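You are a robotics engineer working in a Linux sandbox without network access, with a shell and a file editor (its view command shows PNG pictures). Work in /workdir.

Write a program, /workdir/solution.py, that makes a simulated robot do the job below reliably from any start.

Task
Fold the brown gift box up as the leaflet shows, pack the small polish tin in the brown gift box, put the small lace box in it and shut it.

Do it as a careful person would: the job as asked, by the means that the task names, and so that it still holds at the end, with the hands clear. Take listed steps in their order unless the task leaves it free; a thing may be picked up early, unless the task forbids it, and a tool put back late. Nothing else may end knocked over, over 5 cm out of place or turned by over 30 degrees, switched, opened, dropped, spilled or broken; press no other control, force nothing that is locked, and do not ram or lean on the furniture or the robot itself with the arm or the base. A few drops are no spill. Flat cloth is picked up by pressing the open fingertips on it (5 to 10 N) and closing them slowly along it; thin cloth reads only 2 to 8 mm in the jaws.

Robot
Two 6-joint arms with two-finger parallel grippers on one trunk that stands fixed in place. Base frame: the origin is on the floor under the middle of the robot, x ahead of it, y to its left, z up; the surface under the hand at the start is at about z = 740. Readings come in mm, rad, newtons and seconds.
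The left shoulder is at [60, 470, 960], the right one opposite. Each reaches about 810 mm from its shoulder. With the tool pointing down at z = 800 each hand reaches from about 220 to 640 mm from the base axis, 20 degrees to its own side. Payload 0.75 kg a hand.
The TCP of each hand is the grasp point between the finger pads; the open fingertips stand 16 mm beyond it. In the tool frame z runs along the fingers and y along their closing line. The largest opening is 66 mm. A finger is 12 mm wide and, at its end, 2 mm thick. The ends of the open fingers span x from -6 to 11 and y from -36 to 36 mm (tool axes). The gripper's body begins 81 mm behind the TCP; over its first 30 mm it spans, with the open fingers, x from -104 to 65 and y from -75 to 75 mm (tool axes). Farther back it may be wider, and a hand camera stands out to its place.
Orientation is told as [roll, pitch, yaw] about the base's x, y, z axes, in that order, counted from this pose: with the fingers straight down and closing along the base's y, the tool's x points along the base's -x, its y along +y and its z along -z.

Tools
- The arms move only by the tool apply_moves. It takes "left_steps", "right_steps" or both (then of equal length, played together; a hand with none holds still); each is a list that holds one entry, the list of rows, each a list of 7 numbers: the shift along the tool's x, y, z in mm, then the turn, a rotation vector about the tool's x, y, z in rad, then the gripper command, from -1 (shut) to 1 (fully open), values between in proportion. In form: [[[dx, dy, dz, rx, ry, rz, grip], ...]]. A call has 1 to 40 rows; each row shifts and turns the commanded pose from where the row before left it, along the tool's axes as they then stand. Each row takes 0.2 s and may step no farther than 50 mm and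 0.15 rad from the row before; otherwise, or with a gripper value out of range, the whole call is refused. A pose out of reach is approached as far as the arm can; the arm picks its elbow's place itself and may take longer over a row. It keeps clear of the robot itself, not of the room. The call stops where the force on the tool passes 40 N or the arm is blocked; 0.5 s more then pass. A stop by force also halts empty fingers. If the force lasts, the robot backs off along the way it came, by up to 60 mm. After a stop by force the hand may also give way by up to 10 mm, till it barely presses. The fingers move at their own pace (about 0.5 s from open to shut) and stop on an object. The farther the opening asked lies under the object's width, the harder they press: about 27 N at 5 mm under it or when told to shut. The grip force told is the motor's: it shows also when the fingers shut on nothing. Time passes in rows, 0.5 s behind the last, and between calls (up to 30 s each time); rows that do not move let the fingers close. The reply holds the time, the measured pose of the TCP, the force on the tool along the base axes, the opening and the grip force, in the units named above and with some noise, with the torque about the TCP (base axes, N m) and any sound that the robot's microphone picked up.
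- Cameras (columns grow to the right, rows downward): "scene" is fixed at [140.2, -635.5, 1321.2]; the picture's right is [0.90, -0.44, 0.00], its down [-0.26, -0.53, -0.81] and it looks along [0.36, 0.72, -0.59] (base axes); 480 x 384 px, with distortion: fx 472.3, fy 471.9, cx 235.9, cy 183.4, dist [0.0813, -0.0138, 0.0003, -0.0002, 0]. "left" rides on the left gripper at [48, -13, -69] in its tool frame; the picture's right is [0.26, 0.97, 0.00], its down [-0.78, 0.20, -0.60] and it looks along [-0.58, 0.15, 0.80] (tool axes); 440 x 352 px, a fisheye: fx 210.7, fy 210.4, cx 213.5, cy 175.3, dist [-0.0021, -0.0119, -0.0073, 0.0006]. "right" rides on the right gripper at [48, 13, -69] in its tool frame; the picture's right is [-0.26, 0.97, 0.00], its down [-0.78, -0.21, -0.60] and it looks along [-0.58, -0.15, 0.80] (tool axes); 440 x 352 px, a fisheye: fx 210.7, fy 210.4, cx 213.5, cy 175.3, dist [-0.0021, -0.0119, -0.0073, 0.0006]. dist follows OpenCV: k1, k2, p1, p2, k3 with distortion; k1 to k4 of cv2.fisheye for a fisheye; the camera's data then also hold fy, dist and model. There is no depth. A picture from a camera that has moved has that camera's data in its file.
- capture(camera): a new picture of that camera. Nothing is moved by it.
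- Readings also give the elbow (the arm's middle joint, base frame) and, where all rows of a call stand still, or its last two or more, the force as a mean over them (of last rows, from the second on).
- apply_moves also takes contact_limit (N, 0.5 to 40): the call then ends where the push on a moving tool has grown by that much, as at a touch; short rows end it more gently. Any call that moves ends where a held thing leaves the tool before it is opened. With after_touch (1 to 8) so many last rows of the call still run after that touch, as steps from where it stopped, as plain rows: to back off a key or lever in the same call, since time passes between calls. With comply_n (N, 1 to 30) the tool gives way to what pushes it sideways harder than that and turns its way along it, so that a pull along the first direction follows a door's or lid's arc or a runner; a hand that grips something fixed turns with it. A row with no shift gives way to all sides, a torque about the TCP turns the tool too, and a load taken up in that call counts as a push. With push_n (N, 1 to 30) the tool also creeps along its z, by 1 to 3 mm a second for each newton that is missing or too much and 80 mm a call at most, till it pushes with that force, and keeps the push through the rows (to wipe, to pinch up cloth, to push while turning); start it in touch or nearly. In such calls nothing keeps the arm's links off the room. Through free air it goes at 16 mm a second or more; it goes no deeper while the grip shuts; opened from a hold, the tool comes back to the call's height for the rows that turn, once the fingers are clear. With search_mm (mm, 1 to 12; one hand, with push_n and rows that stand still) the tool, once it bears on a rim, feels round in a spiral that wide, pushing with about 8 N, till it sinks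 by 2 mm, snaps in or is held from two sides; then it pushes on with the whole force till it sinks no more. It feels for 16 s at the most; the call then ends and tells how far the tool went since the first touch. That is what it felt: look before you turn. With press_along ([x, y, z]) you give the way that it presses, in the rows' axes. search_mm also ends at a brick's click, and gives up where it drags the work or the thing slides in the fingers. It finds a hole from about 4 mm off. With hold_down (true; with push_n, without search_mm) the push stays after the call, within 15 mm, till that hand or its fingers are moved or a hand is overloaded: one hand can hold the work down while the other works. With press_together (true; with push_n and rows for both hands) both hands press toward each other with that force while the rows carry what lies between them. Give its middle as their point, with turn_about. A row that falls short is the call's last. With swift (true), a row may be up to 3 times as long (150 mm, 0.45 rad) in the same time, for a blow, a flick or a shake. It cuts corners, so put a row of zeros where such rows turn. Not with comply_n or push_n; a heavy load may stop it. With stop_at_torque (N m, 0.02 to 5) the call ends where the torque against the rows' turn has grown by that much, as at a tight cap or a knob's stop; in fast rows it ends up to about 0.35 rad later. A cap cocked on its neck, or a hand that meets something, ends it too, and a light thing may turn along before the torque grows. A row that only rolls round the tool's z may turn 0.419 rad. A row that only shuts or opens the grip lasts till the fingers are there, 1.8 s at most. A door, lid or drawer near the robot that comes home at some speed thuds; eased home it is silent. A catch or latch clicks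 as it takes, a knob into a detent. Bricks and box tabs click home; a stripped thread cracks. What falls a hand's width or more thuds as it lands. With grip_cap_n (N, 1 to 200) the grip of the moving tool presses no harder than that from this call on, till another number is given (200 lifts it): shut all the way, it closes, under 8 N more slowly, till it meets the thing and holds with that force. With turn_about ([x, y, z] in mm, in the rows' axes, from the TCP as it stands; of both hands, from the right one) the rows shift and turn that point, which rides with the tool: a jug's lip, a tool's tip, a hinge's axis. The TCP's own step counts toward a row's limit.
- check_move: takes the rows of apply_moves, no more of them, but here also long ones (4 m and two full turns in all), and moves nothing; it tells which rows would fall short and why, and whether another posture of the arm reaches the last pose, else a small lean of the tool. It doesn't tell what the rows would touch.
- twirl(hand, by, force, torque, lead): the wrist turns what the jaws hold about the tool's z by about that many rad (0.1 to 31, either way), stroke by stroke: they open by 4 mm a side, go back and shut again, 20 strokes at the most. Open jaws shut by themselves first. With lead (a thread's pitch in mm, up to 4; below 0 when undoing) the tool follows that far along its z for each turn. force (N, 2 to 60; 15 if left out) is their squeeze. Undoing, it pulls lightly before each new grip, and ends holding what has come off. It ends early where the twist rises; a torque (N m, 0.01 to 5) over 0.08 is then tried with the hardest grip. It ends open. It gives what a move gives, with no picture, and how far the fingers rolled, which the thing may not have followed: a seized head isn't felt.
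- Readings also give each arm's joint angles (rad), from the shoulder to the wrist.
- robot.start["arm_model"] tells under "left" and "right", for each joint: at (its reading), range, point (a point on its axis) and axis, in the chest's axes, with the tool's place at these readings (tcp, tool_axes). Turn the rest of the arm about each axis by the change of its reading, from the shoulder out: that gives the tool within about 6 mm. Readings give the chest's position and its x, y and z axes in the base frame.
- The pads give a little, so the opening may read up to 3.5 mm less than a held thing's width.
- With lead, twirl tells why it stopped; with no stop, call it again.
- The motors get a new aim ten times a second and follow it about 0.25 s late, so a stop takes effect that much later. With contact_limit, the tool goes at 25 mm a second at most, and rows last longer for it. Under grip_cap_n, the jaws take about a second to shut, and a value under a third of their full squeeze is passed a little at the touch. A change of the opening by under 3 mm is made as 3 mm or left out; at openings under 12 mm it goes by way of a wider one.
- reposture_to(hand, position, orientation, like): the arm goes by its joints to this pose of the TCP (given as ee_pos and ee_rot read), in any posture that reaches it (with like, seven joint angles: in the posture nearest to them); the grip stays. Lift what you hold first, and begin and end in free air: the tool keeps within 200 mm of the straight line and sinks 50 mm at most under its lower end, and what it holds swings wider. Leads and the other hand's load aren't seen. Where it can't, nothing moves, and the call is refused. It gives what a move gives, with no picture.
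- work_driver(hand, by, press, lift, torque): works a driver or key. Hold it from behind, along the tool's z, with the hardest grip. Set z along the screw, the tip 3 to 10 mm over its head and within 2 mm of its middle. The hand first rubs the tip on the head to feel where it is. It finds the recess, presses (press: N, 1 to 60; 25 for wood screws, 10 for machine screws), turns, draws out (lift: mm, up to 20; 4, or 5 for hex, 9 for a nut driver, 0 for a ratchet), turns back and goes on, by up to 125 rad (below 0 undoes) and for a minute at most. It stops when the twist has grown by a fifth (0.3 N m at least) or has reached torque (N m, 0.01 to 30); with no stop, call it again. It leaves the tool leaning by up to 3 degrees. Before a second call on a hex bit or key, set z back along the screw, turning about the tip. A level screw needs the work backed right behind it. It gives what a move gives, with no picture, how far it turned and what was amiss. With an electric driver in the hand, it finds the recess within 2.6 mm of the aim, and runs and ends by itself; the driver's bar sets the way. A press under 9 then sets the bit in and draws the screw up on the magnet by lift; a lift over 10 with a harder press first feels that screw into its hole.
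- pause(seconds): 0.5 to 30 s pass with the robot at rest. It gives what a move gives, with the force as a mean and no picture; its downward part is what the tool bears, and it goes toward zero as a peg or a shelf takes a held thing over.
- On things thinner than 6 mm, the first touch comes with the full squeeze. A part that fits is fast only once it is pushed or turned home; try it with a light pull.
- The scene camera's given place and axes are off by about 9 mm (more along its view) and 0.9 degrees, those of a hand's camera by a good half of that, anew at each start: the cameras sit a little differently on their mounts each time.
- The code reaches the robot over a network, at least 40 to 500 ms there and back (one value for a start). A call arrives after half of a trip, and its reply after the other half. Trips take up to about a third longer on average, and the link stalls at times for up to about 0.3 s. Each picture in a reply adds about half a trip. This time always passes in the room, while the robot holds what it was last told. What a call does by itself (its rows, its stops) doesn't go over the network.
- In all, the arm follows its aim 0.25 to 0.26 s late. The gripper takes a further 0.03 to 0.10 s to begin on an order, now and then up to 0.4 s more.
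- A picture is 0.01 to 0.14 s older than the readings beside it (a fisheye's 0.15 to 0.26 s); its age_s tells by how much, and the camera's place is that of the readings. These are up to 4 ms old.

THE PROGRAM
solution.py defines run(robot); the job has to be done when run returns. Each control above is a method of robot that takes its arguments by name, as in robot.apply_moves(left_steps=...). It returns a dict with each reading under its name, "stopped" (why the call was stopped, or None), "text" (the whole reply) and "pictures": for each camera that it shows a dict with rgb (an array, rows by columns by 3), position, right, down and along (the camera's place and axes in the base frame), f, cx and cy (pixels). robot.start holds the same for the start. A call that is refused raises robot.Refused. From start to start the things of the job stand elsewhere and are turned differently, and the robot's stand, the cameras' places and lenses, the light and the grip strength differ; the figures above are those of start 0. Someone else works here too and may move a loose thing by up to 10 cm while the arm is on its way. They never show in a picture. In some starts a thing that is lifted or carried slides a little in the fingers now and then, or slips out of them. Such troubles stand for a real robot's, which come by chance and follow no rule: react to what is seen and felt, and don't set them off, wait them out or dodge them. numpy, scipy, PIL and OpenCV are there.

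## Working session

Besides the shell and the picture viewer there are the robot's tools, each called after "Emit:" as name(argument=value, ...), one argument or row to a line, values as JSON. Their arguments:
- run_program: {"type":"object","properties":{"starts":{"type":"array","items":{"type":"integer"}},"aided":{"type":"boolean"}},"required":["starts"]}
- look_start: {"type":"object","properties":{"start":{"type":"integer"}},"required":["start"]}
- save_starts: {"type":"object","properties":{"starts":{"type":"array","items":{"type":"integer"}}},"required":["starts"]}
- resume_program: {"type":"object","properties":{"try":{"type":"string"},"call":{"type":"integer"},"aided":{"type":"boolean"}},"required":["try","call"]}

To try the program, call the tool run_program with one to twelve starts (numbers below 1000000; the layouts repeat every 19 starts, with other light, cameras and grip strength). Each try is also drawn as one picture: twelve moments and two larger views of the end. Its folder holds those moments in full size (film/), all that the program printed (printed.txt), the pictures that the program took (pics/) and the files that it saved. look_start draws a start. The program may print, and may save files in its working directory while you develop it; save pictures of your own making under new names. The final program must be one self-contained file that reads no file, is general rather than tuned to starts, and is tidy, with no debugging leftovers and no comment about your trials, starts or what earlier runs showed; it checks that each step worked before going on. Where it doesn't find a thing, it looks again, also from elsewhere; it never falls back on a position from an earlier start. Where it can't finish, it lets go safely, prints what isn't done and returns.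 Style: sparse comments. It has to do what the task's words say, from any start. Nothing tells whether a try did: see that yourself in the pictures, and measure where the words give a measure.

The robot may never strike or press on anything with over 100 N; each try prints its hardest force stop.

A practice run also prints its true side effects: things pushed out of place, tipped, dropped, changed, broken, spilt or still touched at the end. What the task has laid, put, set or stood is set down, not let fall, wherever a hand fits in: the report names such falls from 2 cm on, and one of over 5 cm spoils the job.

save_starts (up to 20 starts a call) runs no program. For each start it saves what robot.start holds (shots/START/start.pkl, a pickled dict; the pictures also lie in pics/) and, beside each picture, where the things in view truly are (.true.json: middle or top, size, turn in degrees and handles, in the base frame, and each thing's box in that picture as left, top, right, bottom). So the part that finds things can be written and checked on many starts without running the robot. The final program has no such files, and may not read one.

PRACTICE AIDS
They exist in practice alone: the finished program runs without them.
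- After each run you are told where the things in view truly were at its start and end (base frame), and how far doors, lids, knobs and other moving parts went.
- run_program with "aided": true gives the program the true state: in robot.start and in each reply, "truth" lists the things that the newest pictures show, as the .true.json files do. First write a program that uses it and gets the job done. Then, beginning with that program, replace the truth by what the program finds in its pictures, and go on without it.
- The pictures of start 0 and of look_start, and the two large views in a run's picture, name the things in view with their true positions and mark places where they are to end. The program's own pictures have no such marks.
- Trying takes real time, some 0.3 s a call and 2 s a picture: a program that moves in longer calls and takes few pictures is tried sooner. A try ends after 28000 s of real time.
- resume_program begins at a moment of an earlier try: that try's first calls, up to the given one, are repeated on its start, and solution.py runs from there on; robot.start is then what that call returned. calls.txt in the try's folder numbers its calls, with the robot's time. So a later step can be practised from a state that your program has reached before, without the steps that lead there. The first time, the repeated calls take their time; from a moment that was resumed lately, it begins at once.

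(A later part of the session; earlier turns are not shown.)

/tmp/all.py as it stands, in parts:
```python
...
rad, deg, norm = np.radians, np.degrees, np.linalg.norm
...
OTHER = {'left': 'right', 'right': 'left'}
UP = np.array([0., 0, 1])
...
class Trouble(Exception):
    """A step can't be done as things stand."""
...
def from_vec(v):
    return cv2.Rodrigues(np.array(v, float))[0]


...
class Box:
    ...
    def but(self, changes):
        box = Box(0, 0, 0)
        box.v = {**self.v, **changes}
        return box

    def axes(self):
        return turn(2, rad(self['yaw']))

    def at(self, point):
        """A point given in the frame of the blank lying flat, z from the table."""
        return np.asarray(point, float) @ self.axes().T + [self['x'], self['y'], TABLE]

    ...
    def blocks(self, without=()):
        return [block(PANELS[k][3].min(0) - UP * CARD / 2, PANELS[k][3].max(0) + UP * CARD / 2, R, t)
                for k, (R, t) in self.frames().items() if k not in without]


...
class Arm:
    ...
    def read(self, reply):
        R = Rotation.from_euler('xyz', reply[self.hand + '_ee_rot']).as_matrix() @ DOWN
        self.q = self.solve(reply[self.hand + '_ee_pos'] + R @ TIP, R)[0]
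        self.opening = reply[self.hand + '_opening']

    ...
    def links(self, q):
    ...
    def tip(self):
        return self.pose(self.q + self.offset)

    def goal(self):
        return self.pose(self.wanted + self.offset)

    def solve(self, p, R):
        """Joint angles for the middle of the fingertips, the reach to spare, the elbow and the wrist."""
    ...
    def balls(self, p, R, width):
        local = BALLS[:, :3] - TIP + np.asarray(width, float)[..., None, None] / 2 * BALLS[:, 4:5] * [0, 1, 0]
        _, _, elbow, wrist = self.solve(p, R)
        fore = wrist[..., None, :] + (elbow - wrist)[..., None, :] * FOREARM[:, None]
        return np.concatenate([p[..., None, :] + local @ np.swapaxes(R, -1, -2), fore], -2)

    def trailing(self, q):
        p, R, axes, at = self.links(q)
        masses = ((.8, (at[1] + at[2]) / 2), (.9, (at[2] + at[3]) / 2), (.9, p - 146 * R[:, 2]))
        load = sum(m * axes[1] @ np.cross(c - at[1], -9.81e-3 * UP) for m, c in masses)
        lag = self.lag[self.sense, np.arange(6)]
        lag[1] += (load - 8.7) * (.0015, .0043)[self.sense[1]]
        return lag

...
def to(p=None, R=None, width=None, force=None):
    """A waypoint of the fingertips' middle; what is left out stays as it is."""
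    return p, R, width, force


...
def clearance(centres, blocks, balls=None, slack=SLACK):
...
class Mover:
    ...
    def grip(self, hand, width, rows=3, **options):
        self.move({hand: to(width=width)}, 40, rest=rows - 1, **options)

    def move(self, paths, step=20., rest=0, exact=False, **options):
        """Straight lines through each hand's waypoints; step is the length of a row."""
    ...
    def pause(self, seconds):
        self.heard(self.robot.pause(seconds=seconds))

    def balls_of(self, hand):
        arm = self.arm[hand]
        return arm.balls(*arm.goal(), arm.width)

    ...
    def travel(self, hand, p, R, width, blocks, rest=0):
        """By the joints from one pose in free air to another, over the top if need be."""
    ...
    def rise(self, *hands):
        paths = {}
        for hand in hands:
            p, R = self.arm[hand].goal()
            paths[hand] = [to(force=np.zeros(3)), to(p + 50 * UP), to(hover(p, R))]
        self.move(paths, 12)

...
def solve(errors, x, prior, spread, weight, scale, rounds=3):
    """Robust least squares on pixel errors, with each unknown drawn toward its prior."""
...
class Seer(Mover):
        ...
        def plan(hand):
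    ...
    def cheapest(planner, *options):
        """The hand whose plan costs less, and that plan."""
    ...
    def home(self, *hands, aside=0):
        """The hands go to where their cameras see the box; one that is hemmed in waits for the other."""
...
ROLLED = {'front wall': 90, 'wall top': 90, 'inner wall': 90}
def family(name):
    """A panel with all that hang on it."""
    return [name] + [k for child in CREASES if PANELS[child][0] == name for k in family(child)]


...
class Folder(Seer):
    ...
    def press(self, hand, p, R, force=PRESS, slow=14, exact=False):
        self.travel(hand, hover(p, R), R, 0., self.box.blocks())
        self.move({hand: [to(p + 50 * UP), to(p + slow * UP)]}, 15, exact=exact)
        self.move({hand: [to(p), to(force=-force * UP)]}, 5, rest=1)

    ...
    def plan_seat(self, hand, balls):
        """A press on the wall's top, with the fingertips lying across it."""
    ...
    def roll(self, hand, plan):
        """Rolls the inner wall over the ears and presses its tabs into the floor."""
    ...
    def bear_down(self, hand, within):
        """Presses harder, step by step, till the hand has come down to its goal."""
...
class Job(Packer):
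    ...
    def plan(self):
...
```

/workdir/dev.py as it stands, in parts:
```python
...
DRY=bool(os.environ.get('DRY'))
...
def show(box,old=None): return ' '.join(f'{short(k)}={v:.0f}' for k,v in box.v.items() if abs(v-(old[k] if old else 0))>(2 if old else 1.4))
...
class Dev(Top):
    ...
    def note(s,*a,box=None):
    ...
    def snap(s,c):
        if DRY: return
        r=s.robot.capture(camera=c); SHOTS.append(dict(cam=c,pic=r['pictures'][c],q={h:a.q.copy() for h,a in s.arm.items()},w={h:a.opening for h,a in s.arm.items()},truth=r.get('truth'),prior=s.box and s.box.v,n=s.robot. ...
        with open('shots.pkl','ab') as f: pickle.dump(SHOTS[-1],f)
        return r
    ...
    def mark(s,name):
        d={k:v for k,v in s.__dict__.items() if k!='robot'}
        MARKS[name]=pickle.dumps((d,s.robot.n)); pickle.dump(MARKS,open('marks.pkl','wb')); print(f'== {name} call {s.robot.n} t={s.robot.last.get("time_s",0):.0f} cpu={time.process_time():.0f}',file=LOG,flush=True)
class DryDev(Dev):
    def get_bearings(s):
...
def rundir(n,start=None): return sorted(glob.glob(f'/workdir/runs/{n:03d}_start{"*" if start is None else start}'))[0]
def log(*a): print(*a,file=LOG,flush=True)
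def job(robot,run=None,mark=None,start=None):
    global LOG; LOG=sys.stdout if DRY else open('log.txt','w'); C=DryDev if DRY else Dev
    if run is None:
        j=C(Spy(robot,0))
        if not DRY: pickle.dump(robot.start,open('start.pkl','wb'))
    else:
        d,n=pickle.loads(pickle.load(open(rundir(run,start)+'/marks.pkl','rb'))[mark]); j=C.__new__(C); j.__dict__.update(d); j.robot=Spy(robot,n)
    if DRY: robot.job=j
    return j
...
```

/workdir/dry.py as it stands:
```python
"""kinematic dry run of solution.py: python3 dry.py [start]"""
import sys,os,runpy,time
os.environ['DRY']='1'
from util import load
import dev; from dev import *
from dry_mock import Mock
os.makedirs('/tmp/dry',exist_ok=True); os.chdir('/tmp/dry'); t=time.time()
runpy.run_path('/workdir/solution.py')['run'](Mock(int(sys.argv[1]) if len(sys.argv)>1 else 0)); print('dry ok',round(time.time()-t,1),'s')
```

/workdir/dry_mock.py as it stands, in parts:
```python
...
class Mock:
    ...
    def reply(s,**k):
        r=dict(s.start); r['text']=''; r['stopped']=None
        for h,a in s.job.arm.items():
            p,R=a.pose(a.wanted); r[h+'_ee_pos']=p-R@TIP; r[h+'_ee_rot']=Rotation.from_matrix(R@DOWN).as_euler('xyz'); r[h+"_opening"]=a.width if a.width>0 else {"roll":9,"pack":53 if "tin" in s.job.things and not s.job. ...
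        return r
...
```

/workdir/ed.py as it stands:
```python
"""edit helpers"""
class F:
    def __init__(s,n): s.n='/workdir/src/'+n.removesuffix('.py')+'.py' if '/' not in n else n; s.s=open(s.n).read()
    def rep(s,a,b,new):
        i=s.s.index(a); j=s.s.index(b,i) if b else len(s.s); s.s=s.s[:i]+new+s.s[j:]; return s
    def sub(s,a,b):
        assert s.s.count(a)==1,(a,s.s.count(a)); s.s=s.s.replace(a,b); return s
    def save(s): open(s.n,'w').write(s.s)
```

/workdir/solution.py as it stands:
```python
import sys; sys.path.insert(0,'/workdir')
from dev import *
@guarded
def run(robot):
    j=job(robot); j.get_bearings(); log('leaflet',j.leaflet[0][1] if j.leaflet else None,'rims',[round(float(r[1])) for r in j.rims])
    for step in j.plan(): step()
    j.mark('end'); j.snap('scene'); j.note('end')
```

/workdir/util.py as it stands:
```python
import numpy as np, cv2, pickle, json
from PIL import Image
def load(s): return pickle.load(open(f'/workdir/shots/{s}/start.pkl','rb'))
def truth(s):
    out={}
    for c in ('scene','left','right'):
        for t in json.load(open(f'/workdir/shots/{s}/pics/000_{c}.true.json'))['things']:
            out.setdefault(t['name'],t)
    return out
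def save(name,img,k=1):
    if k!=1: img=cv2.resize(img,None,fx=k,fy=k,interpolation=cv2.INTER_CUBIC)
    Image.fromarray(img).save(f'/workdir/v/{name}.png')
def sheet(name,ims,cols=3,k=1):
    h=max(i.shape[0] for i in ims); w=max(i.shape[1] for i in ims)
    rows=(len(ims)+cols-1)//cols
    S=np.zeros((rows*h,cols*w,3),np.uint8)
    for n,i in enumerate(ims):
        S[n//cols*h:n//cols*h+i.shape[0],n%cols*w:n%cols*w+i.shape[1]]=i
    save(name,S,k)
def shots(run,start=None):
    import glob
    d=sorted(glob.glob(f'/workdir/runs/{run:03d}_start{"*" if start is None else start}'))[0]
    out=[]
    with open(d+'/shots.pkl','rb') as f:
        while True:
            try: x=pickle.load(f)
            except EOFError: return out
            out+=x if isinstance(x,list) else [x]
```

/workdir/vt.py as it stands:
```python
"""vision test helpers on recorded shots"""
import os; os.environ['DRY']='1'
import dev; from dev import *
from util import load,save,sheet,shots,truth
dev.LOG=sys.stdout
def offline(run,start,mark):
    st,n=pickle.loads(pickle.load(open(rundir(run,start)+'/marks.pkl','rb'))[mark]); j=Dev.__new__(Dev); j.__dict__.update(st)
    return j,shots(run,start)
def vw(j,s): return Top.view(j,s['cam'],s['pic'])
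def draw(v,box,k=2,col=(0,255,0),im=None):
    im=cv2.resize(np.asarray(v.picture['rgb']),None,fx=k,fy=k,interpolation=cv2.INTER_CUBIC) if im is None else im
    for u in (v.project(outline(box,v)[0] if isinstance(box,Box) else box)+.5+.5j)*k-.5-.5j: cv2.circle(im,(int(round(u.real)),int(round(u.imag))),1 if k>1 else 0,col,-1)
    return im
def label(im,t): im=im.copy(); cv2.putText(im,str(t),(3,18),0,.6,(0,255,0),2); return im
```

```bash
cd /workdir && cat > st2.py <<'E'
import pickle,collections
o=pickle.load(open('study8.pkl','rb'))
for k,d in o.items():
    best=sorted(d.items(),key=lambda i:i[1][1])
    byyaw=collections.defaultdict(list)
    for (u,v,y),(h,c,r) in d.items(): byyaw[y].append((c,u,v,h[0]))
    print(k,' '.join(f"{y}:{min(l)[0]:.1f}({min(l)[1]},{min(l)[2]}{min(l)[3]})" for y,l in sorted(byyaw.items())))
E
python3 st2.py
```

```text
lift 0:0.8(200,110l) 15:0.8(200,150l) 30:0.7(250,150l) 45:0.7(250,150l) 60:0.8(300,150l) 75:1.1(350,150l) 90:1.4(350,150r) 105:1.1(350,110r) 120:0.9(350,72r) 135:1.4(350,72r) 150:1.0(350,72r) 165:1.1(350,72r) 180:1.5(350,72r) 195:2.8(350,72r) 255:5.5(150,72r) 300:5.2(200,72l) 315:2.7(150,72l) 330:1.6(150,72l) 345:1.2(200,110l)
ls 0:2.0(300,110l) 15:3.1(300,150r) 30:2.9(250,150r) 60:2.5(350,150r) 75:2.4(350,150r) 90:1.8(350,110r) 105:2.0(300,110r) 120:1.9(300,72r) 135:2.1(250,72r) 150:2.4(200,72r) 225:4.4(200,72l) 240:1.9(200,72l) 255:1.3(200,72l) 270:1.2(200,72l) 285:1.3(250,72l) 300:1.6(300,110l) 315:1.9(200,110l) 330:1.6(250,110l) 345:1.8(300,110l)
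rs 0:8.0(150,110r) 60:3.6(250,150l) 75:2.9(250,150l) 90:1.6(300,110l) 105:1.6(300,110l) 120:1.8(300,72l) 135:1.4(200,110l) 150:1.3(250,72l) 165:1.4(250,72l) 180:1.4(300,72l) 195:2.1(300,72l) 210:4.2(350,72l) 285:1.9(300,72r) 300:2.2(250,72r) 315:2.4(200,72r) 330:2.7(150,72r) 345:4.6(150,110r)
rfe 0:1.0(200,110r) 15:2.1(150,150r) 30:2.3(150,150r) 45:2.6(150,150r) 120:4.3(300,72l) 135:1.9(300,72l) 150:1.6(350,72l) 165:1.5(300,72l) 195:2.8(300,72l) 285:4.5(200,72r) 300:1.3(300,72r) 315:1.2(250,72r) 330:1.1(250,72r) 345:1.5(200,110r)
lbe 105:5.2(300,110r) 120:1.5(300,72r) 135:1.3(250,72r) 150:1.0(200,72r) 165:1.0(200,72r) 180:0.9(200,72r) 195:0.9(200,72r) 210:0.9(150,72r) 225:1.0(150,72r) 240:1.5(150,72r) 255:1.8(150,110r) 270:2.4(150,72r) 285:4.5(150,110r) 300:4.3(300,72l) 315:1.9(300,72l) 330:1.5(350,72l) 345:4.2(350,110l)
lfe 0:1.5(250,110r) 15:1.5(300,150r) 30:1.6(300,150r) 45:1.7(300,150r) 60:1.7(250,150r) 75:1.7(250,150r) 90:1.8(250,110r) 105:2.4(250,110r) 150:4.9(200,72r) 165:3.9(150,72r) 180:4.5(150,72r) 240:3.0(300,72l) 255:1.9(250,72l) 270:1.8(250,72l) 285:2.1(250,72l) 300:1.8(250,72r) 315:1.3(250,72r) 330:1.2(250,72r) 345:1.7(250,150r)
rbe 120:2.6(300,72r) 135:1.2(250,72r) 150:0.9(250,72r) 165:3.7(200,72r) 180:1.2(300,150r) 195:0.9(250,72r) 210:0.9(250,110r) 225:1.0(300,110r) 240:1.0(250,110r) 255:1.1(200,110r) 270:1.2(200,110r) 285:1.5(200,72r) 300:2.4(200,72r) 315:3.8(200,72r)
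fw 0:3.1(250,110r) 15:5.5(350,150r) 30:4.2(350,150r) 60:9.7(250,150r) 120:5.0(300,72l) 135:1.9(200,110l) 150:1.5(250,72l) 165:1.3(200,72l) 180:1.2(250,72l) 195:1.2(250,72l) 210:1.5(250,110l) 225:1.4(200,110l) 240:1.4(250,110l) 255:1.4(250,110l) 270:1.8(250,150l) 285:2.1(250,150l) 300:2.9(300,72r) 315:2.8(350,72r) 330:1.6(350,72r) 345:3.4(350,110r)
roll 135:6.2(250,72l) 150:5.7(200,72l) 165:7.8(150,72l) 180:6.9(200,72l) 210:14.2(300,72r) 240:4.8(300,72l) 255:3.0(300,72l) 270:5.1(300,72l) 285:3.0(350,72r) 300:4.1(350,72r) 315:3.5(250,72r) 330:3.2(250,72r) 345:7.3(300,110r)
rlw 15:6.4(150,150l) 30:1.8(150,150l) 45:1.1(150,150l) 60:1.1(200,150l) 75:1.1(300,150l) 90:0.8(350,110l) 105:1.5(350,110l) 120:2.2(300,150l) 135:1.9(350,110l) 150:2.7(350,72l) 285:5.0(150,72r) 300:3.3(150,72r) 315:3.4(150,72r) 330:5.4(150,72r)
lf 0:1.4(150,110l) 15:1.3(200,150l) 30:1.3(250,150l) 45:1.6(250,150l) 60:0.8(300,150l) 75:1.1(350,150l) 90:1.6(350,190l) 105:2.8(350,190l) 120:3.0(350,72r) 135:3.0(350,72r) 150:7.2(350,72r) 315:2.2(150,72l) 330:1.6(150,72l) 345:1.5(150,110l)
llw 0:1.7(200,150l) 15:1.8(250,150r) 30:1.7(350,150r) 45:2.0(300,150r) 60:1.8(300,150r) 75:1.7(350,150r) 90:1.5(350,110r) 105:2.0(350,110r) 120:2.1(350,72r) 135:3.4(350,72r) 150:8.1(350,72r) 285:2.9(150,72l) 300:2.1(150,72l) 315:2.5(150,150l) 330:1.5(150,72l) 345:1.4(150,110l)
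back 0:0.9(200,110l) 15:0.9(250,150l) 30:1.2(250,150l) 45:1.7(250,150l) 60:2.1(300,150l) 75:3.5(300,190l) 90:6.7(350,150l) 120:4.2(350,72r) 135:2.6(300,72r) 150:2.1(350,72r) 165:1.8(350,72r) 180:1.8(350,72r) 195:3.3(350,72r) 210:6.2(350,72r) 315:3.2(150,72l) 330:1.2(150,72l) 345:1.2(200,110l)
shut 0:2.2(300,110l) 150:2.9(250,72r) 165:0.6(250,72r) 180:0.4(250,72r) 195:0.8(300,72r) 210:3.9(350,72r) 330:2.6(250,72l) 345:2.8(300,110l)
```

```bash
cd /workdir && for s in 14 15 17; do echo "--- $s"; sed -n '/== raising the back/,/== tin/p' runs/059_start$s/log.txt | cut -c1-250 | head -14; done; ls runs/059_start14; sed -n '325,335p' runs/059_start14/calls.txt | cut -c1-250
```

```text
--- 14
== raising the back wall call 333 t=1005 cpu=100
333 raising the back wall right 1.9 Le[ 4  1 -1] Re[1 4 0] | 
350 TROUBLE stopped in row 2 (right hand): the force on the tool passed its limit at 40 N (the readings are from after the | x=411 y=63 bw=89 rbe=96 lfe=90 lbe=94
358 fit 2 () 0.82 2486 596.0 | #57 d(5 5 -0.1) wt:102/89 iw:86/91 rfe:94/90 | x=428 y=74 yaw=155 bw=42 lid=22 lf=61 rbe=93 lfe=95 lbe=91
== tin call 358 t=0 cpu=105
--- 15
== raising the back wall call 440 t=0 cpu=165
440 raising the back wall right 2.5 | 
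455 TROUBLE stopped in row 2 (right hand): the force on the tool passed its limit at 40 N (the readings are from after the | x=400 y=76 bw=91 rbe=108 lbe=108
463 fit 2 () 0.77 2090 477.0 | #86 d(3 -3 -0.2) wt:97/93 iw:90/86 rfe:97/90 lbe:87/91 | bw=37 lid=33 rbe=93 lfe=97 lbe=91
== tin call 463 t=0 cpu=170
--- 17
== raising the back wall call 345 t=0 cpu=95
345 raising the back wall right 2.3 Re[-3  1 -5] | 
353 TROUBLE stopped in row 4 (right hand): the force on the tool passed its limit at 46 N (the readings are from after the | lfe=90
361 fit 2 () 0.78 3801 793.0 | #57 d(3 -1 -0.0) wt:95/88 iw:83/91 rfe:95/90 | lfe=96
367 fit 4 () 0.78 7821 1779.0 | #59 d(3 -1 0.1) wt:95/88 iw:83/91 rfe:95/90 | 
367 raising the back wall right 2.0 Re[-3  3 -3] | 
383 top Re[ 1  3 -4] | bw=85 lid=22 lfe=90
390 fit 2 () 0.82 2302 624.0 | #61 d(3 -1 -0.1) wt:95/88 iw:83/91 rfe:95/90 | bw=44 lfe=96
== tin call 390 t=0 cpu=116
calls.txt
film
film.png
log.txt
marks.pkl
pics
printed.txt
shots.pkl
solution.py
start.pkl
325 986.4 s apply_moves
326 986.4 s capture
327 986.5 s capture
328 992.4 s apply_moves
329 992.5 s capture
330 996.9 s apply_moves
331 1000.8 s apply_moves
332 1000.9 s capture
333 1005.1 s apply_moves
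334 1016.0 s apply_moves
335 1017.9 s apply_moves
```

```bash
cd /workdir && cat > t9.py <<'E'
from vt import *
dev.LOG=open('/dev/null','w')
for s in (4,6,7,18,9,10,12,14,15,17):
    j,_=offline(59,s,'rolling the inner wall over')
    M=pickle.load(open(rundir(59,s)+'/marks.pkl','rb'))
    h,p=j.cheapest(j.plan_roll,(40,-40,0)); A=j.box.axes()
    hp,hR=p['hold']; w=p['way']
    arm=j.arm[OTHER[h]]; q=arm.solve(hp,hR)[0]; P,_,axes,at=arm.links(q); give=np.cross(axes,P-at)/1000/STIFFNESS[:,None]
    print(s,h,'box',show(j.box)[:24],'hold',((hp-j.box.at([0,0,0]))@A).round(),'tilt',deg(np.arccos(-hR[2,2])).round(),'tip',((w[-1][0]-j.box.at([0,0,0]))@A).round(),'lean',deg(np.arcsin(w[-1][1][:,2]@A[:,0])).round(),'load',(give@(-18*UP)*1000).round(),'d',(give@(-4*A[:,1])*1000).round(1))
E
python3 t9.py
```

```text
4 left box x=421 y=12 yaw=196 fw=46 hold [ 0. 40.  4.] tilt 35.0 tip [-40. -60.  15.] lean -0.0 load [ 0. 37. 23. 53. -4.  2.] d [-14.7  -1.2  -2.5 -16.5   2.9  -0.7]
6 left box x=419 y=17 yaw=196 fw=46 hold [ 0. 40.  4.] tilt 35.0 tip [-40. -60.  15.] lean -0.0 load [ 0. 37. 23. 52. -3.  2.] d [-14.7  -1.3  -2.5 -16.5   2.8  -0.7]
7 left box x=420 y=13 yaw=197 fw=43 hold [ 0. 10.  6.] tilt 35.0 tip [-40. -60.  15.] lean -0.0 load [  0.  39.  26. -38.  13.   0.] d [-14.9  -2.1  -4.4  -2.2 -23.    0.8]
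18 left box x=420 y=15 yaw=196 fw=44 hold [-0. 40.  4.] tilt 35.0 tip [-40. -60.  15.] lean -0.0 load [ 0. 37. 23. 53. -3.  2.] d [-14.7  -1.3  -2.5 -16.5   2.7  -0.7]
9 left box x=418 y=14 yaw=195 fw=48 hold [-0. 40.  4.] tilt 35.0 tip [-40. -60.  15.] lean -0.0 load [ 0. 37. 23. 52. -3.  2.] d [-14.5  -1.3  -2.6 -16.4   2.6  -0.7]
10 left box x=418 y=14 yaw=196 fw=45 hold [-0. 40.  4.] tilt 35.0 tip [-40. -60.  15.] lean -0.0 load [ 0. 37. 23. 52. -3.  2.] d [-14.6  -1.3  -2.5 -16.4   2.8  -0.7]
12 left box x=421 y=10 yaw=195 fw=46 hold [ 0. 40.  4.] tilt 35.0 tip [  0. -60.  15.] lean 8.0 load [ 0. 37. 23. 52. -4.  2.] d [-14.6  -1.3  -2.5 -16.5   2.9  -0.7]
14 left box x=420 y=15 yaw=196 fw=45 hold [-0. 40.  4.] tilt 35.0 tip [-40. -60.  15.] lean -0.0 load [ 0. 37. 23. 52. -3.  2.] d [-14.7  -1.3  -2.5 -16.5   2.9  -0.7]
15 left box x=415 y=12 yaw=197 fw=42 hold [-0. 10.  6.] tilt 35.0 tip [-40. -60.  15.] lean -0.0 load [  0.  38.  25. -38.  12.  -0.] d [-14.8  -2.2  -4.5  -1.9 -23.1   0.8]
17 left box x=426 y=13 yaw=197 fw=45 hold [ 0. 40.  4.] tilt 35.0 tip [-40. -60.  15.] lean -0.0 load [ 0. 37. 23. 53. -3.  2.] d [-15.1  -1.2  -2.3 -16.7   3.2  -0.7]
```

```bash
cd /workdir && cat > mk.py <<'E'
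"""python3 mk.py [run starts(comma list) 'mark' [nsteps [v]]] -> writes the dev solution.py"""
import sys,pickle,glob
H="import sys; sys.path.insert(0,'/workdir')\nfrom dev import *\n@guarded\ndef run(robot):\n"
E="    j.mark('end'); j.snap('scene'); j.note('end')\n"
if len(sys.argv)<2:
    open('solution.py','w').write(H+"    j=job(robot); j.get_bearings(); log('leaflet',j.leaflet[0][1] if j.leaflet else None,'rims',[round(float(r[1])) for r in j.rims])\n    for step in j.plan(): step()\n"+E)
else:
    run,key=int(sys.argv[1]),sys.argv[3]; import os; os.environ['DRY']='1'; from dev import *
    for start in map(int,sys.argv[2].split(',')):
        M=pickle.load(open(rundir(run,start)+'/marks.pkl','rb')); name=[k for k in M if key in k][0]
        print(name,'try',os.path.basename(rundir(run,start)),'call',pickle.loads(M[name])[1])
    ORDER=['raising the lid','left side','right side','right front ear','left back ear','left front ear','right back ear','front wall','rolling','right lid wing','lid flap','left lid wing','back wall','tin','lace box','shutting']
    k=[i for i,o in enumerate(ORDER) if name.endswith(o) or name.startswith(o)][0]; n=int(sys.argv[4]) if len(sys.argv)>4 else 99
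    open('solution.py','w').write(H+f"    j=job(robot,{run},{name!r},robot.n if DRY else int(os.getcwd().split('start')[-1])); j.verbose={len(sys.argv)>5}\n    for step in list(j.plan())[{k}:{k+n}]: step()\n"+E)
E
python3 - <<'E'
from ed import F
F('b_arm').sub("""        step = q - self.wanted + .3 * give @ (force - self.force)
""","""        load, more = give @ force, give @ (force - self.force)
        step = q - self.wanted + .3 * more * (load * more > 0)
""").sub("self.trailing(q) + give @ force,","self.trailing(q) + load,").save()
F('c_move').sub("""            arm.read(reply)
        return reply""","""            arm.read(reply)
        self.clicks += reply['text'].count('click')
        return reply""").sub("""self.place = [], {}, [], 55, None
""","""self.place = [], {}, [], 55, None
        self.clicks = 0
""").save()
f=F('e_fold')
f.rep("    def roll(self","    def plan_back",'''    def roll(self, hand, plan):
        """Rolls the inner wall over the ears and presses its tabs into the floor."""
        other, arm, way = OTHER[hand], self.arm[hand], plan['way']
        self.press(other, *plan['hold'], force=20)
        self.travel(hand, *way[0][:3], self.box.blocks())
        self.move({hand: way[1]}, 12, exact=True)
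        over, down = way[2:plan['down']], way[plan['down']:]
        self.move({hand: over, other: [to(force=-20 * UP - push * [1, 1, 0]) for *_, push in over]}, 5, persist=2)
        self.note('over')  # dev
        self.move({hand: down, other: [to(force=-20 * UP - push * [1, 1, 0]) for *_, push in down]}, 2.5, persist=3)
        self.note('down')  # dev
        if arm.tip()[0][2] - arm.goal()[0][2] > 20:
            raise Trouble('the inner wall does not go over')
        clicks = self.clicks
        self.pinch_wall(hand)
        self.rise(other)
        p, R = arm.tip()
        inward = R[:, 1] * np.sign(R[:, 1] @ self.box.axes()[:, 1])
        centre = p + inward * 63.3 - self.box.axes()[:, 0] * (self.box.axes()[:, 0] @ (p - self.box.at([0, 0, 0])))
        self.box = self.box.but({'x': centre[0], 'y': centre[1], 'yaw': deg(np.arctan2(-inward[0], inward[1])) % 360, **ROLLED})
        self.press(other, *self.plan_seat(other, self.balls_of(hand))[:2], 12, exact=True)
        for force in (23, 26, 26):
            self.grip(hand, 0, 5, grip_cap_n=3)
            self.move({other: to(force=-force * UP)}, 5, rest=3)
            self.note('seat', arm.opening)  # dev
            if self.clicks > clicks:
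                break
            self.move({other: to(force=-6 * UP)}, 5)
            self.grip(hand, 0, 5, grip_cap_n=200)
        self.grip(hand, 30, 4, grip_cap_n=200)
        self.note('seated')  # dev
        self.rise(other)
        self.home(other)
        self.rise(hand)

    def pinch_wall(self, hand):
        """The tabs drag on the floor, so the jaws go low and rock, which lifts the inner wall."""
        arm, along = self.arm[hand], self.box.axes()[:, 0]
        p, R = arm.goal()

        def rocked(angle, width=None, force=None):
            return {hand: to(p, from_vec(along * rad(angle)) @ R, width, force)}

        self.move({hand: to(force=-5 * UP), OTHER[hand]: to(force=-20 * UP)}, persist=2)
        for attempt in range(4):
            self.grip(hand, 0, 5, persist=2)
            self.note('pinched', arm.opening)  # dev
            for angle in (4, 8, 12, 16):
                if arm.opening > 10.5:
                    self.move(rocked(angle, force=np.zeros(3)), 2, rest=1, persist=2)
            self.note('rocked', arm.opening)  # dev
            if arm.opening > 11:
                self.pause(5)
                self.note('waited', arm.opening)  # dev
            if arm.opening < 11:
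                break
            p = p - 2 * UP * (attempt < 2)
            self.grip(hand, 28, 2, persist=2)
            self.move(rocked(-3, force=-4 * UP), 3, persist=2)
            self.bear_down(hand, 2)
            self.note('lowered', arm.opening)  # dev
        self.move(rocked(4, force=np.zeros(3)), 3, persist=2)
        self.note('level', arm.opening)  # dev
        if not 4 < arm.opening < 12:
            raise Trouble('the double wall is not between the fingers')

''')
f.sub("np.interp(over, (5, 15, 40, 100), (1, 4, 4, 1.5))","np.interp(over, (5, 15, 40, 100, 150), (1, 4, 4, 2, 3))")
f.save()
E
sed -i "s/j.__dict__.update(d); j.robot=Spy(robot,n)/j.clicks=0; j.__dict__.update(d); j.robot=Spy(robot,n)/" dev.py
cat dry_mock.py; python3 mk.py 59 4,6,7,18,15 rolling 1 && python3 dry.py 4 | tail -22 | cut -c1-200
```

```text
from util import load
from dev import *
class Mock:
    def __init__(s,n): s.start=load(n); s.job=None; s.n=n
    def reply(s,**k):
        r=dict(s.start); r['text']=''; r['stopped']=None
        for h,a in s.job.arm.items():
            p,R=a.pose(a.wanted); r[h+'_ee_pos']=p-R@TIP; r[h+'_ee_rot']=Rotation.from_matrix(R@DOWN).as_euler('xyz'); r[h+"_opening"]=a.width if a.width>0 else {"roll":9,"pack":53 if "tin" in s.job.things and not s.job.packed("tin") else 41}.get(next((f.name for f in traceback.extract_stack() if f.name in("roll","pack")),0),2)
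        return r
    apply_moves=pause=reposture_to=reply
    def capture(s,**k): return dict(text='',stopped=None,pictures={})Traceback (most recent call last):
  File "/workdir/mk.py", line 10, in <module>
    M=pickle.load(open(rundir(run,start)+'/marks.pkl','rb')); name=[k for k in M if key in k][0]
                       ~~~~~~^^^^^^^^^^^
  File "/workdir/dev.py", line 86, in rundir
    def rundir(n,start=None): return sorted(glob.glob(f'/workdir/runs/{n:03d}_start{"*" if start is None else start}'))[0]
                                                                      ^^^^^^^
TypeError: unsupported format string passed to function.__format__
```

```bash
cd /workdir && sed -i 's/run,key=int/RUN,key=int/; s/rundir(run,start)/rundir(RUN,start)/g; s/robot,{run},/robot,{RUN},/' mk.py && sed -i "s/r\['text'\]=''/r['text']='click'/" dry_mock.py && python3 mk.py 59 4,6,7,18,15 rolling 1 && python3 dry.py 4 | tail -22 | cut -c1-200
```

```text
rolling the inner wall over try 059_start4 call 233
rolling the inner wall over try 059_start6 call 242
rolling the inner wall over try 059_start7 call 282
rolling the inner wall over try 059_start18 call 226
rolling the inner wall over try 059_start15 call 273
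== rolling the inner wall over call 233 t=0 cpu=1
233 rolling the inner wall over left 2.8 Le[-3  1  3] | 
239 over |  click click click click click click
240 down |  click
242 pinched 9 |  click click
242 rocked 9 | 
243 level 9 |  click
249 seat 9 |  click click click click click click
250 seated |  click
== end call 255 t=0 cpu=7
255 end |  click click click click click
dry ok 3.5 s
```

Emit:
resume_program(
  try="059_start4",
  call=233,
  aided=true,
)

```text
start 4: the program ran to its end; ended at 846 s after 32 calls; force stops 1, the hardest at 40 N; side effects: none; picture: runs/060_start4/film.png
truly, at the start (base frame, mm): brown gift box middle [420.0, 23.0, 741.0], turned -155.0 degrees; small polish tin middle [380.0, 321.0, 749.0], turned -64.0 degrees; brown gift box inside top [420.0, 22.0, 743.0], turned -155.0 degrees; small lace box middle [484.0, 240.0, 749.0], turned -116.0 degrees; shoe cream jar middle [378.0, 455.0, 766.0], turned -85.0 degrees; brown gift box inner wall middle [359.0, 155.0, 741.0], turned to -0.0 degrees (shut 90.0, open 0.0); shoe cream jar middle [463.0, 455.0, 766.0], turned -100.0 degrees; brown gift box wall top middle [371.0, 131.0, 741.0], turned to -0.0 degrees (shut 90.0, open 0.0); brown gift box front wall middle [382.0, 106.0, 741.0], turned to -0.0 degrees (shut 90.0, open 0.0); brown gift box left front ear middle [482.0, 153.0, 741.0], turned to -0.0 degrees (shut 90.0, open 0.0); shoe cream jar middle [548.0, 455.0, 766.0], turned -70.0 degrees; foot rest middle [403.0, 540.0, 753.0], turned 0.0 degrees; brown gift box right front ear middle [281.0, 62.0, 741.0], turned to -0.0 degrees (shut 90.0, open 0.0); thumb nut middle [528.0, 540.0, 747.0], turned 0.0 degrees; brown gift box left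 side middle [520.0, 69.0, 741.0], turned to 0.0 degrees (shut 90.0, open 0.0); brown gift box right side middle [319.0, -23.0, 741.0], turned to 0.0 degrees (shut 90.0, open 0.0)
truly, at the end (base frame, mm): brown gift box middle [418.0, 9.0, 742.0], turned -164.0 degrees; small polish tin middle [380.0, 321.0, 749.0], turned -64.0 degrees; brown gift box inside top [419.0, 7.0, 743.0], turned -164.0 degrees; small lace box middle [484.0, 240.0, 749.0], turned -116.0 degrees; brown gift box wall top middle [401.0, 70.0, 790.0], turned to 90.2 degrees (shut 90.0, open 0.0); brown gift box right lid wing middle [369.0, -188.0, 760.0], turned to 0.0 degrees (shut 90.0, open 0.0); brown gift box right back ear middle [378.0, -67.0, 765.0], turned to 92.0 degrees (shut 90.0, open 0.0); brown gift box front wall middle [400.0, 73.0, 766.0], turned to 89.4 degrees (shut 90.0, open 0.0); brown gift box inner wall middle [402.0, 66.0, 766.0], turned to 88.9 degrees (shut 90.0, open 0.0); brown gift box right side middle [335.0, -15.0, 766.0], turned to 90.5 degrees (shut 90.0, open 0.0); brown gift box lid middle [465.0, -159.0, 759.0], turned to 16.5 degrees (shut 90.0, open 0.0); brown gift box lid flap middle [485.0, -232.0, 786.0], turned to 11.8 degrees (shut 90.0, open 0.0); brown gift box back wall middle [443.0, -79.0, 742.0], turned to -0.0 degrees (shut 90.0, open 0.0); brown gift box left back ear middle [493.0, -36.0, 766.0], turned to 90.9 degrees (shut 90.0, open 0.0); brown gift box left side middle [502.0, 32.0, 766.0], turned to 89.3 degrees (shut 90.0, open 0.0); brown gift box left lid wing middle [562.0, -135.0, 760.0], turned to 0.0 degrees (shut 90.0, open 0.0)
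truly, parts that move: brown gift box inner wall turns from 90 (shut) to 0 (open) degrees: -0 at the start, -0 to 108.5 on the way, 88.9 at the end; brown gift box wall top turns from 90 (shut) to 0 (open) degrees: -0 at the start, -0.1 to 97.6 on the way, 90.2 at the end; brown gift box front wall turns from 90 (shut) to 0 (open) degrees: -0 at the start, -0 to 90.6 on the way, 89.4 at the end; brown gift box left front ear turns from 90 (shut) to 0 (open) degrees: -0 at the start, -27.9 to 154.7 on the way, 89.6 at the end; brown gift box right front ear turns from 90 (shut) to 0 (open) degrees: -0 at the start, -76.2 to 156.2 on the way, 89.6 at the end; brown gift box left side turns from 90 (shut) to 0 (open) degrees: 0 at the start, 0 to 146.7 on the way, 89.3 at the end; brown gift box right side turns from 90 (shut) to 0 (open) degrees: 0 at the start, 0 to 160.1 on the way, 90.5 at the end; brown gift box back wall turns from 90 (shut) to 0 (open) degrees: -0 at the start, -1.9 to 0.7 on the way, -0 at the end
roll: stopped in row 1 (right hand): the force on the tool passed its limit at 40 N (the readings are from after the stop); the commanded pose is now the measured one
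```

Emit:
resume_program(
  try="059_start7",
  call=282,
  aided=true,
)

```text
start 7: the program ran to its end; ended at 972 s after 22 calls; force stops 1, the hardest at 40 N; side effects: care box on the floor; picture: runs/061_start7/film.png
truly, at the start (base frame, mm): brown gift box middle [437.0, 40.0, 741.0], turned -157.0 degrees; small polish tin middle [378.0, 273.0, 749.0], turned -73.0 degrees; brown gift box inside top [438.0, 39.0, 743.0], turned -157.0 degrees; small lace box middle [566.0, 232.0, 749.0], turned -99.0 degrees; brown gift box right back ear middle [370.0, -86.0, 741.0], turned to 0.0 degrees (shut 90.0, open 0.0); brown gift box right side middle [335.0, -3.0, 741.0], turned to 0.0 degrees (shut 90.0, open 0.0); brown gift box inner wall middle [381.0, 174.0, 741.0], turned to -0.0 degrees (shut 90.0, open 0.0); brown gift box wall top middle [391.0, 149.0, 741.0], turned to -0.0 degrees (shut 90.0, open 0.0); brown gift box back wall middle [472.0, -43.0, 741.0], turned to -0.0 degrees (shut 90.0, open 0.0); brown gift box right lid wing middle [414.0, -164.0, 741.0], turned to 0.0 degrees (shut 90.0, open 0.0); brown gift box right front ear middle [299.0, 82.0, 741.0], turned to -0.0 degrees (shut 90.0, open 0.0); brown gift box front wall middle [402.0, 124.0, 741.0], turned to -0.0 degrees (shut 90.0, open 0.0); brown gift box left front ear middle [503.0, 168.0, 741.0], turned to -0.0 degrees (shut 90.0, open 0.0); brown gift box lid middle [505.0, -122.0, 741.0], turned to -0.0 degrees (shut 90.0, open 0.0); shoe cream jar middle [378.0, 455.0, 766.0], turned -85.0 degrees; shoe cream jar middle [463.0, 455.0, 766.0], turned -100.0 degrees
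truly, at the end (base frame, mm): brown gift box middle [471.0, 126.0, 1.0], turned 102.0 degrees; small polish tin middle [378.0, 273.0, 749.0], turned -73.0 degrees; small lace box middle [566.0, 232.0, 749.0], turned -99.0 degrees; shoe cream jar middle [378.0, 455.0, 766.0], turned -85.0 degrees; shoe cream jar middle [463.0, 455.0, 766.0], turned -100.0 degrees; leaflet middle [727.0, 61.0, 873.0], turned -89.0 degrees
truly, parts that move: brown gift box right back ear turns from 90 (shut) to 0 (open) degrees: 0 at the start, -72.6 to 155.6 on the way, 92.2 at the end; brown gift box right side turns from 90 (shut) to 0 (open) degrees: 0 at the start, 0 to 158.9 on the way, 87.5 at the end; brown gift box inner wall turns from 90 (shut) to 0 (open) degrees: -0 at the start, -0.1 to 7.2 on the way, 3.8 at the end; brown gift box wall top turns from 90 (shut) to 0 (open) degrees: -0 at the start, -0.1 to 10 on the way, 3.8 at the end; brown gift box back wall turns from 90 (shut) to 0 (open) degrees: -0 at the start, -1.8 to 18.9 on the way, 6.1 at the end; brown gift box right lid wing turns from 90 (shut) to 0 (open) degrees: 0 at the start, 0 to 0.1 on the way, 0.1 at the end; brown gift box right front ear turns from 90 (shut) to 0 (open) degrees: -0 at the start, -72.6 to 156.1 on the way, 93.5 at the end; brown gift box front wall turns from 90 (shut) to 0 (open) degrees: -0 at the start, -0.1 to 90.7 on the way, 60.2 at the end
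roll: stopped in row 40 (left hand): the force on the tool passed its limit at 40 N (the readings are from after the stop); the commanded pose is now the measured one
```

```bash
cd /workdir; for d in $(ls -d runs/* | tail -2); do echo $d; cut -c1-220 $d/log.txt; done
```

```text
runs/060_start4
== rolling the inner wall over call 233 t=764 cpu=1
233 rolling the inner wall over left 2.8 Le[-3  1  3] | 
241 over Le[2 3 3] | fw=91 wt=65 iw=13 rlw=-2
242 down Le[ 2 -1  3] Re[ 0  4 -1] | wt=98 iw=56 rs=90 rfe=90 ls=90 lfe=90
244 pinched 20.2 Le[ 3  4 -2] Re[ 0  4 -1] | wt=85 iw=77
245 rocked 8.4 Re[ 0  5 -1] | wt=72 iw=108
246 level 8.4 Re[ 0  5 -1] | 
254 seat 9.7 Le[1 1 4] Re[2 3 0] | x=423 z=4 roll=2 wt=90 iw=91 rlw=0 heard: click, click
255 TROUBLE stopped in row 1 (right hand): the force on the tool passed its limit at 40 N (the readings are from after the | x=419 z=0 roll=0 iw=89
264 fit 2 () 0.82 2474 721.0 | #1 d(1 -2 0.3) wt:97/90 iw:83/89 rfe:94/90 lfe:97/90 | 
== end call 264 t=0 cpu=10
265 end Le[ 5 -5 -6] | 
runs/061_start7
== rolling the inner wall over call 282 t=898 cpu=1
282 rolling the inner wall over left 2.8 Le[-2 -3 -1] Re[-4  1  3] | 
289 TROUBLE stopped in row 40 (left hand): the force on the tool passed its limit at 40 N (the readings are from after the | x=425 y=5 yaw=188 fw=91 wt=10 iw=5 lf=14 lfe=94
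298 fit 2 () 0.22 2644 -113.0 | #1 d(60 -117 70.2) z:-0/-17 rock:-0/53 roll:-0/22 fw:49/60 wt:57/4 iw:26/4 bw:-1/6 lid:16/21 rs:94/88 | x=330 y=145 yaw=129 z=-17 rock=53 roll=22 fw=60 wt=4 bw=6 lid=21 rlw=-2 llw=0
298 fit 2 (120, 36) 0.32 2286 34.0 | #1 d(19 -245 50.7) z:-0/-16 rock:-0/52 roll:-0/22 fw:93/60 wt:79/4 iw:86/4 bw:-1/6 lid:16/21 rs:91/88 | 
304 fit 4 () 0.19 4919 -250.0 | #3 d(-183 -139 140.4) z:-0/151 rock:-0/-79 | x=530 y=55 yaw=40 z=151 rock=-79 roll=-0 fw=89 wt=88 iw=92 bw=-1 lid=16 rs=92 rbe=94 lfe=90 llw=2 heard: thud, thud
304 fit 4 (160, 60) 0.29 3221 61.0 | #3 d(44 7 139.6) z:-0/-6 rock:-0/-56 | x=503 y=88 z=-6 rock=-56 fw=2 wt=5 iw=-1 lid=24 rs=110 rlw=13 ls=60 lfe=93 lbe=95
Traceback (most recent call last):
  File "/tmp/all.py", line 1737, in <lambda>
    yield lambda: self.step('rolling the inner wall over', lambda box: box['front wall'] > 80 and box['wall top'] + box['inner wall'] > 165,
                  ~~~~~~~~~^^^^^^^^^^^^^^^^^^^^^^^^^^^^^^^^^^^^^^^^^^^^^^^^^^^^^^^^^^^^^^^^^^^^^^^^^^^^^^^^^^^^^^^^^^^^^^^^^^^^^^^^^^^^^^^^^
  File "/tmp/all.py", line 1709, in step
    self.act(action, hand, plan, after)
    ~~~~~~~~^^^^^^^^^^^^^^^^^^^^^^^^^^^
  File "/tmp/all.py", line 1695, in act
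    self.look({k: (-70 if 'ear' in k else 0, 130) for k in after if k in CREASES}, others)
    ~~~~~~~~~^^^^^^^^^^^^^^^^^^^^^^^^^^^^^^^^^^^^^^^^^^^^^^^^^^^^^^^^^^^^^^^^^^^^^^^^^^^^^
  File "/tmp/all.py", line 1034, in look
    raise Trouble('the box is not to be made out')
dev.Trouble: the box is not to be made out
```

```bash
cd /workdir && for s in 7 15; do grep -B8 '== rolling' runs/059_start$s/log.txt | cut -c1-200; done; ls runs/061_start7/film; tail -24 runs/061_start7/calls.txt | head -12; python3 - <<'E'
from vt import *
for s in (7,15,4):
    j,_=offline(59,s,'rolling the inner wall over'); print(show(j.box))
E
```

```text
250 top Re[ 0 -4  0] | lf=14 rs=85 rbe=155
258 fit 2 () 0.74 2507 637.0 | #49 d(3 -2 -0.1)  | lf=12 rs=88 rbe=93
== folding the front wall call 258 t=0 cpu=76
258 folding the front wall left 1.3 Le[-2 -3 -3] | 
262 fit 1 () 0.73 1156 263.0 | #50 d(2 -1 -0.2)  | rock=11 lid=12
271 held | y=16 rock=0 fw=22 wt=8 iw=7 lid=16
274 top Re[ 2  2 -2] | fw=82
282 fit 2 () 0.72 2929 605.0 | #52 d(2 -2 0.1)  | fw=43 wt=1 iw=1
== rolling the inner wall over call 282 t=0 cpu=82
241 top Le[6 1 0] Re[ 3 -6  1] | x=416 y=22 lf=0 rs=82 rbe=155
249 fit 2 () 0.76 2511 629.0 | #61 d(2 -5 -0.0) lf:1/11 lfe:95/92 | lf=11 rs=86 rbe=93
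== folding the front wall call 249 t=0 cpu=94
249 folding the front wall left 1.3 Le[-2 -2 -2] Re[4 0 3] | 
253 fit 1 () 0.71 1220 244.0 | #62 d(1 -4 0.1) lf:1/11 | rock=10 lid=12 lfe=95
262 held Re[ 7  1 -2] | y=18 rock=0 fw=20 wt=8 iw=7 lid=16 lf=1 lfe=92
265 top Re[ 7  1 -2] | fw=83
273 fit 2 () 0.74 2876 589.0 | #64 d(3 -5 -0.1) wt:5/1 lf:1/11 lfe:95/92 | fw=44 wt=1 iw=1 lf=11
== rolling the inner wall over call 273 t=0 cpu=100
00_0s.png
01_34s.png
02_78s.png
03_104s.png
04_164s.png
05_214s.png
06_302s.png
07_375s.png
08_550s.png
09_686s.png
10_890s.png
11_972s.png
281 897.5 s capture
282 897.7 s capture
283 905.3 s apply_moves
284 907.4 s apply_moves
285 909.8 s apply_moves
286 912.5 s apply_moves
287 914.4 s apply_moves
288 915.2 s apply_moves
289 923.9 s apply_moves
290 925.3 s apply_moves
291 927.6 s apply_moves
292 931.6 s apply_moves
x=420 y=13 yaw=197 fw=43 wt=3 lid=17 lf=14 rs=90 rfe=93 rbe=94 rlw=-2 ls=87 lfe=90 lbe=87 llw=2
x=415 y=12 yaw=197 fw=42 wt=5 lid=17 rs=87 rfe=93 rbe=94 rlw=-2 ls=87 lfe=95 lbe=89
x=421 y=12 yaw=196 fw=46 wt=2 iw=-3 lid=16 lf=12 rs=89 rfe=94 rbe=92 rlw=-2 ls=86 lfe=96 lbe=90
```

View /workdir/runs/061_start7/film.png

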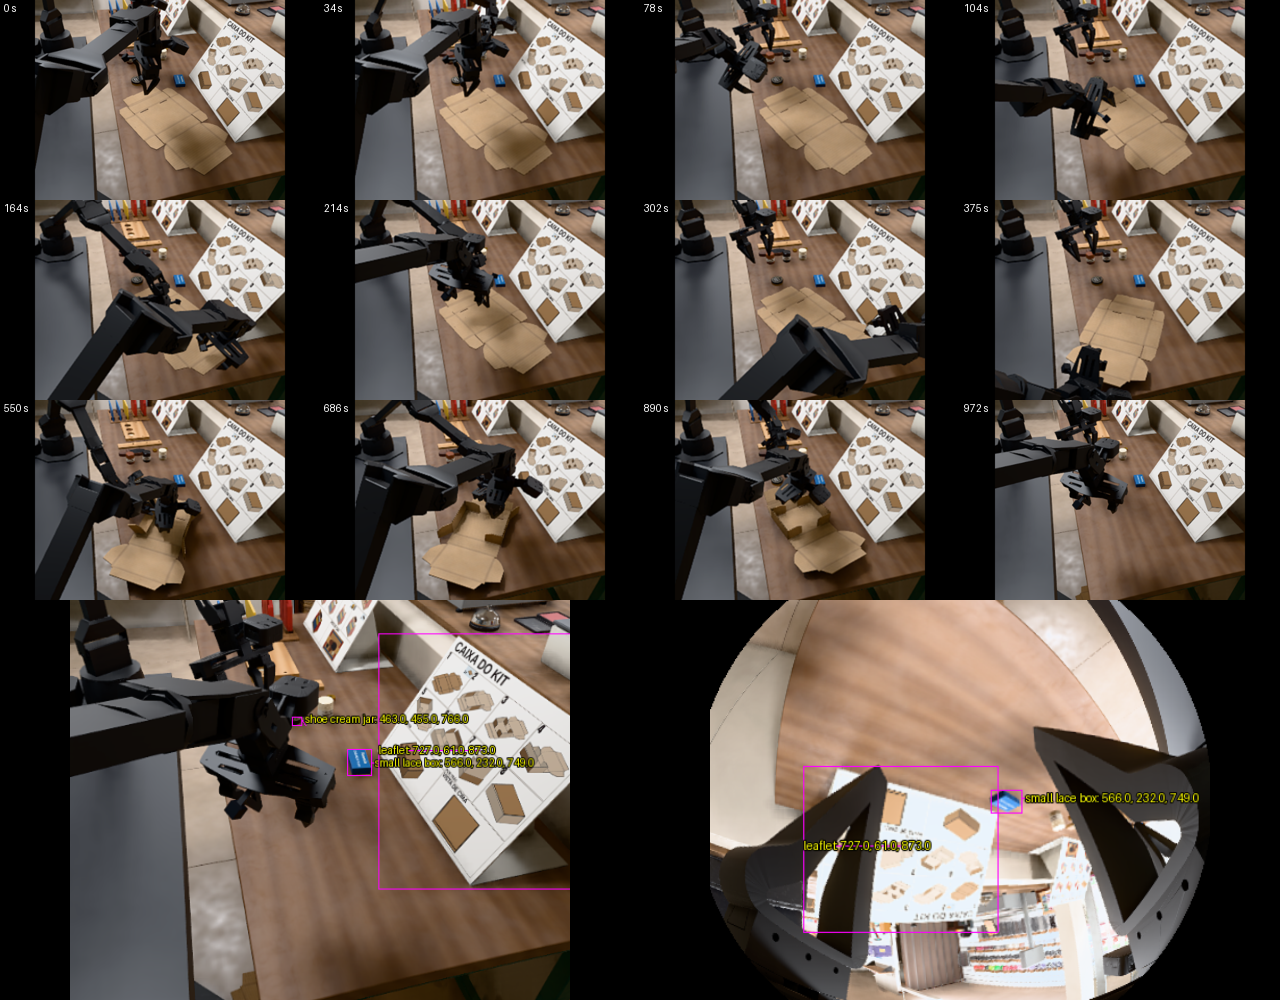

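```bash
cd /workdir && cat > t9.py <<'E'
from vt import *
dev.LOG=open('/dev/null','w')
for s in (4,7,15,12):
    j,_=offline(59,s,'rolling the inner wall over')
    h,p=j.cheapest(j.plan_roll,(40,-40,0)); A=j.box.axes()
    hp,hR=p['hold']; arm=j.arm[OTHER[h]]; b=arm.balls(hp,hR,0.)
    print(s,((hp-j.box.at([0,0,0]))@A).round(),[round(float(clearance(b,j.box.but({'front wall':90,'wall top':o*.8,'inner wall':o*.2}).blocks(set(PANELS)-set(family('front wall')))))) for o in (0,10,20,40,60,90,120)])
E
python3 t9.py
```

```text
4 [ 0. 40.  4.] [21, 21, 21, 21, 21, 21, 21]
7 [ 0. 10.  6.] [2, -5, -12, -16, -8, -1, 11]
15 [-0. 10.  6.] [2, -5, -12, -16, -8, -1, 12]
12 [ 0. 40.  4.] [21, 21, 21, 21, 21, 21, 21]
```

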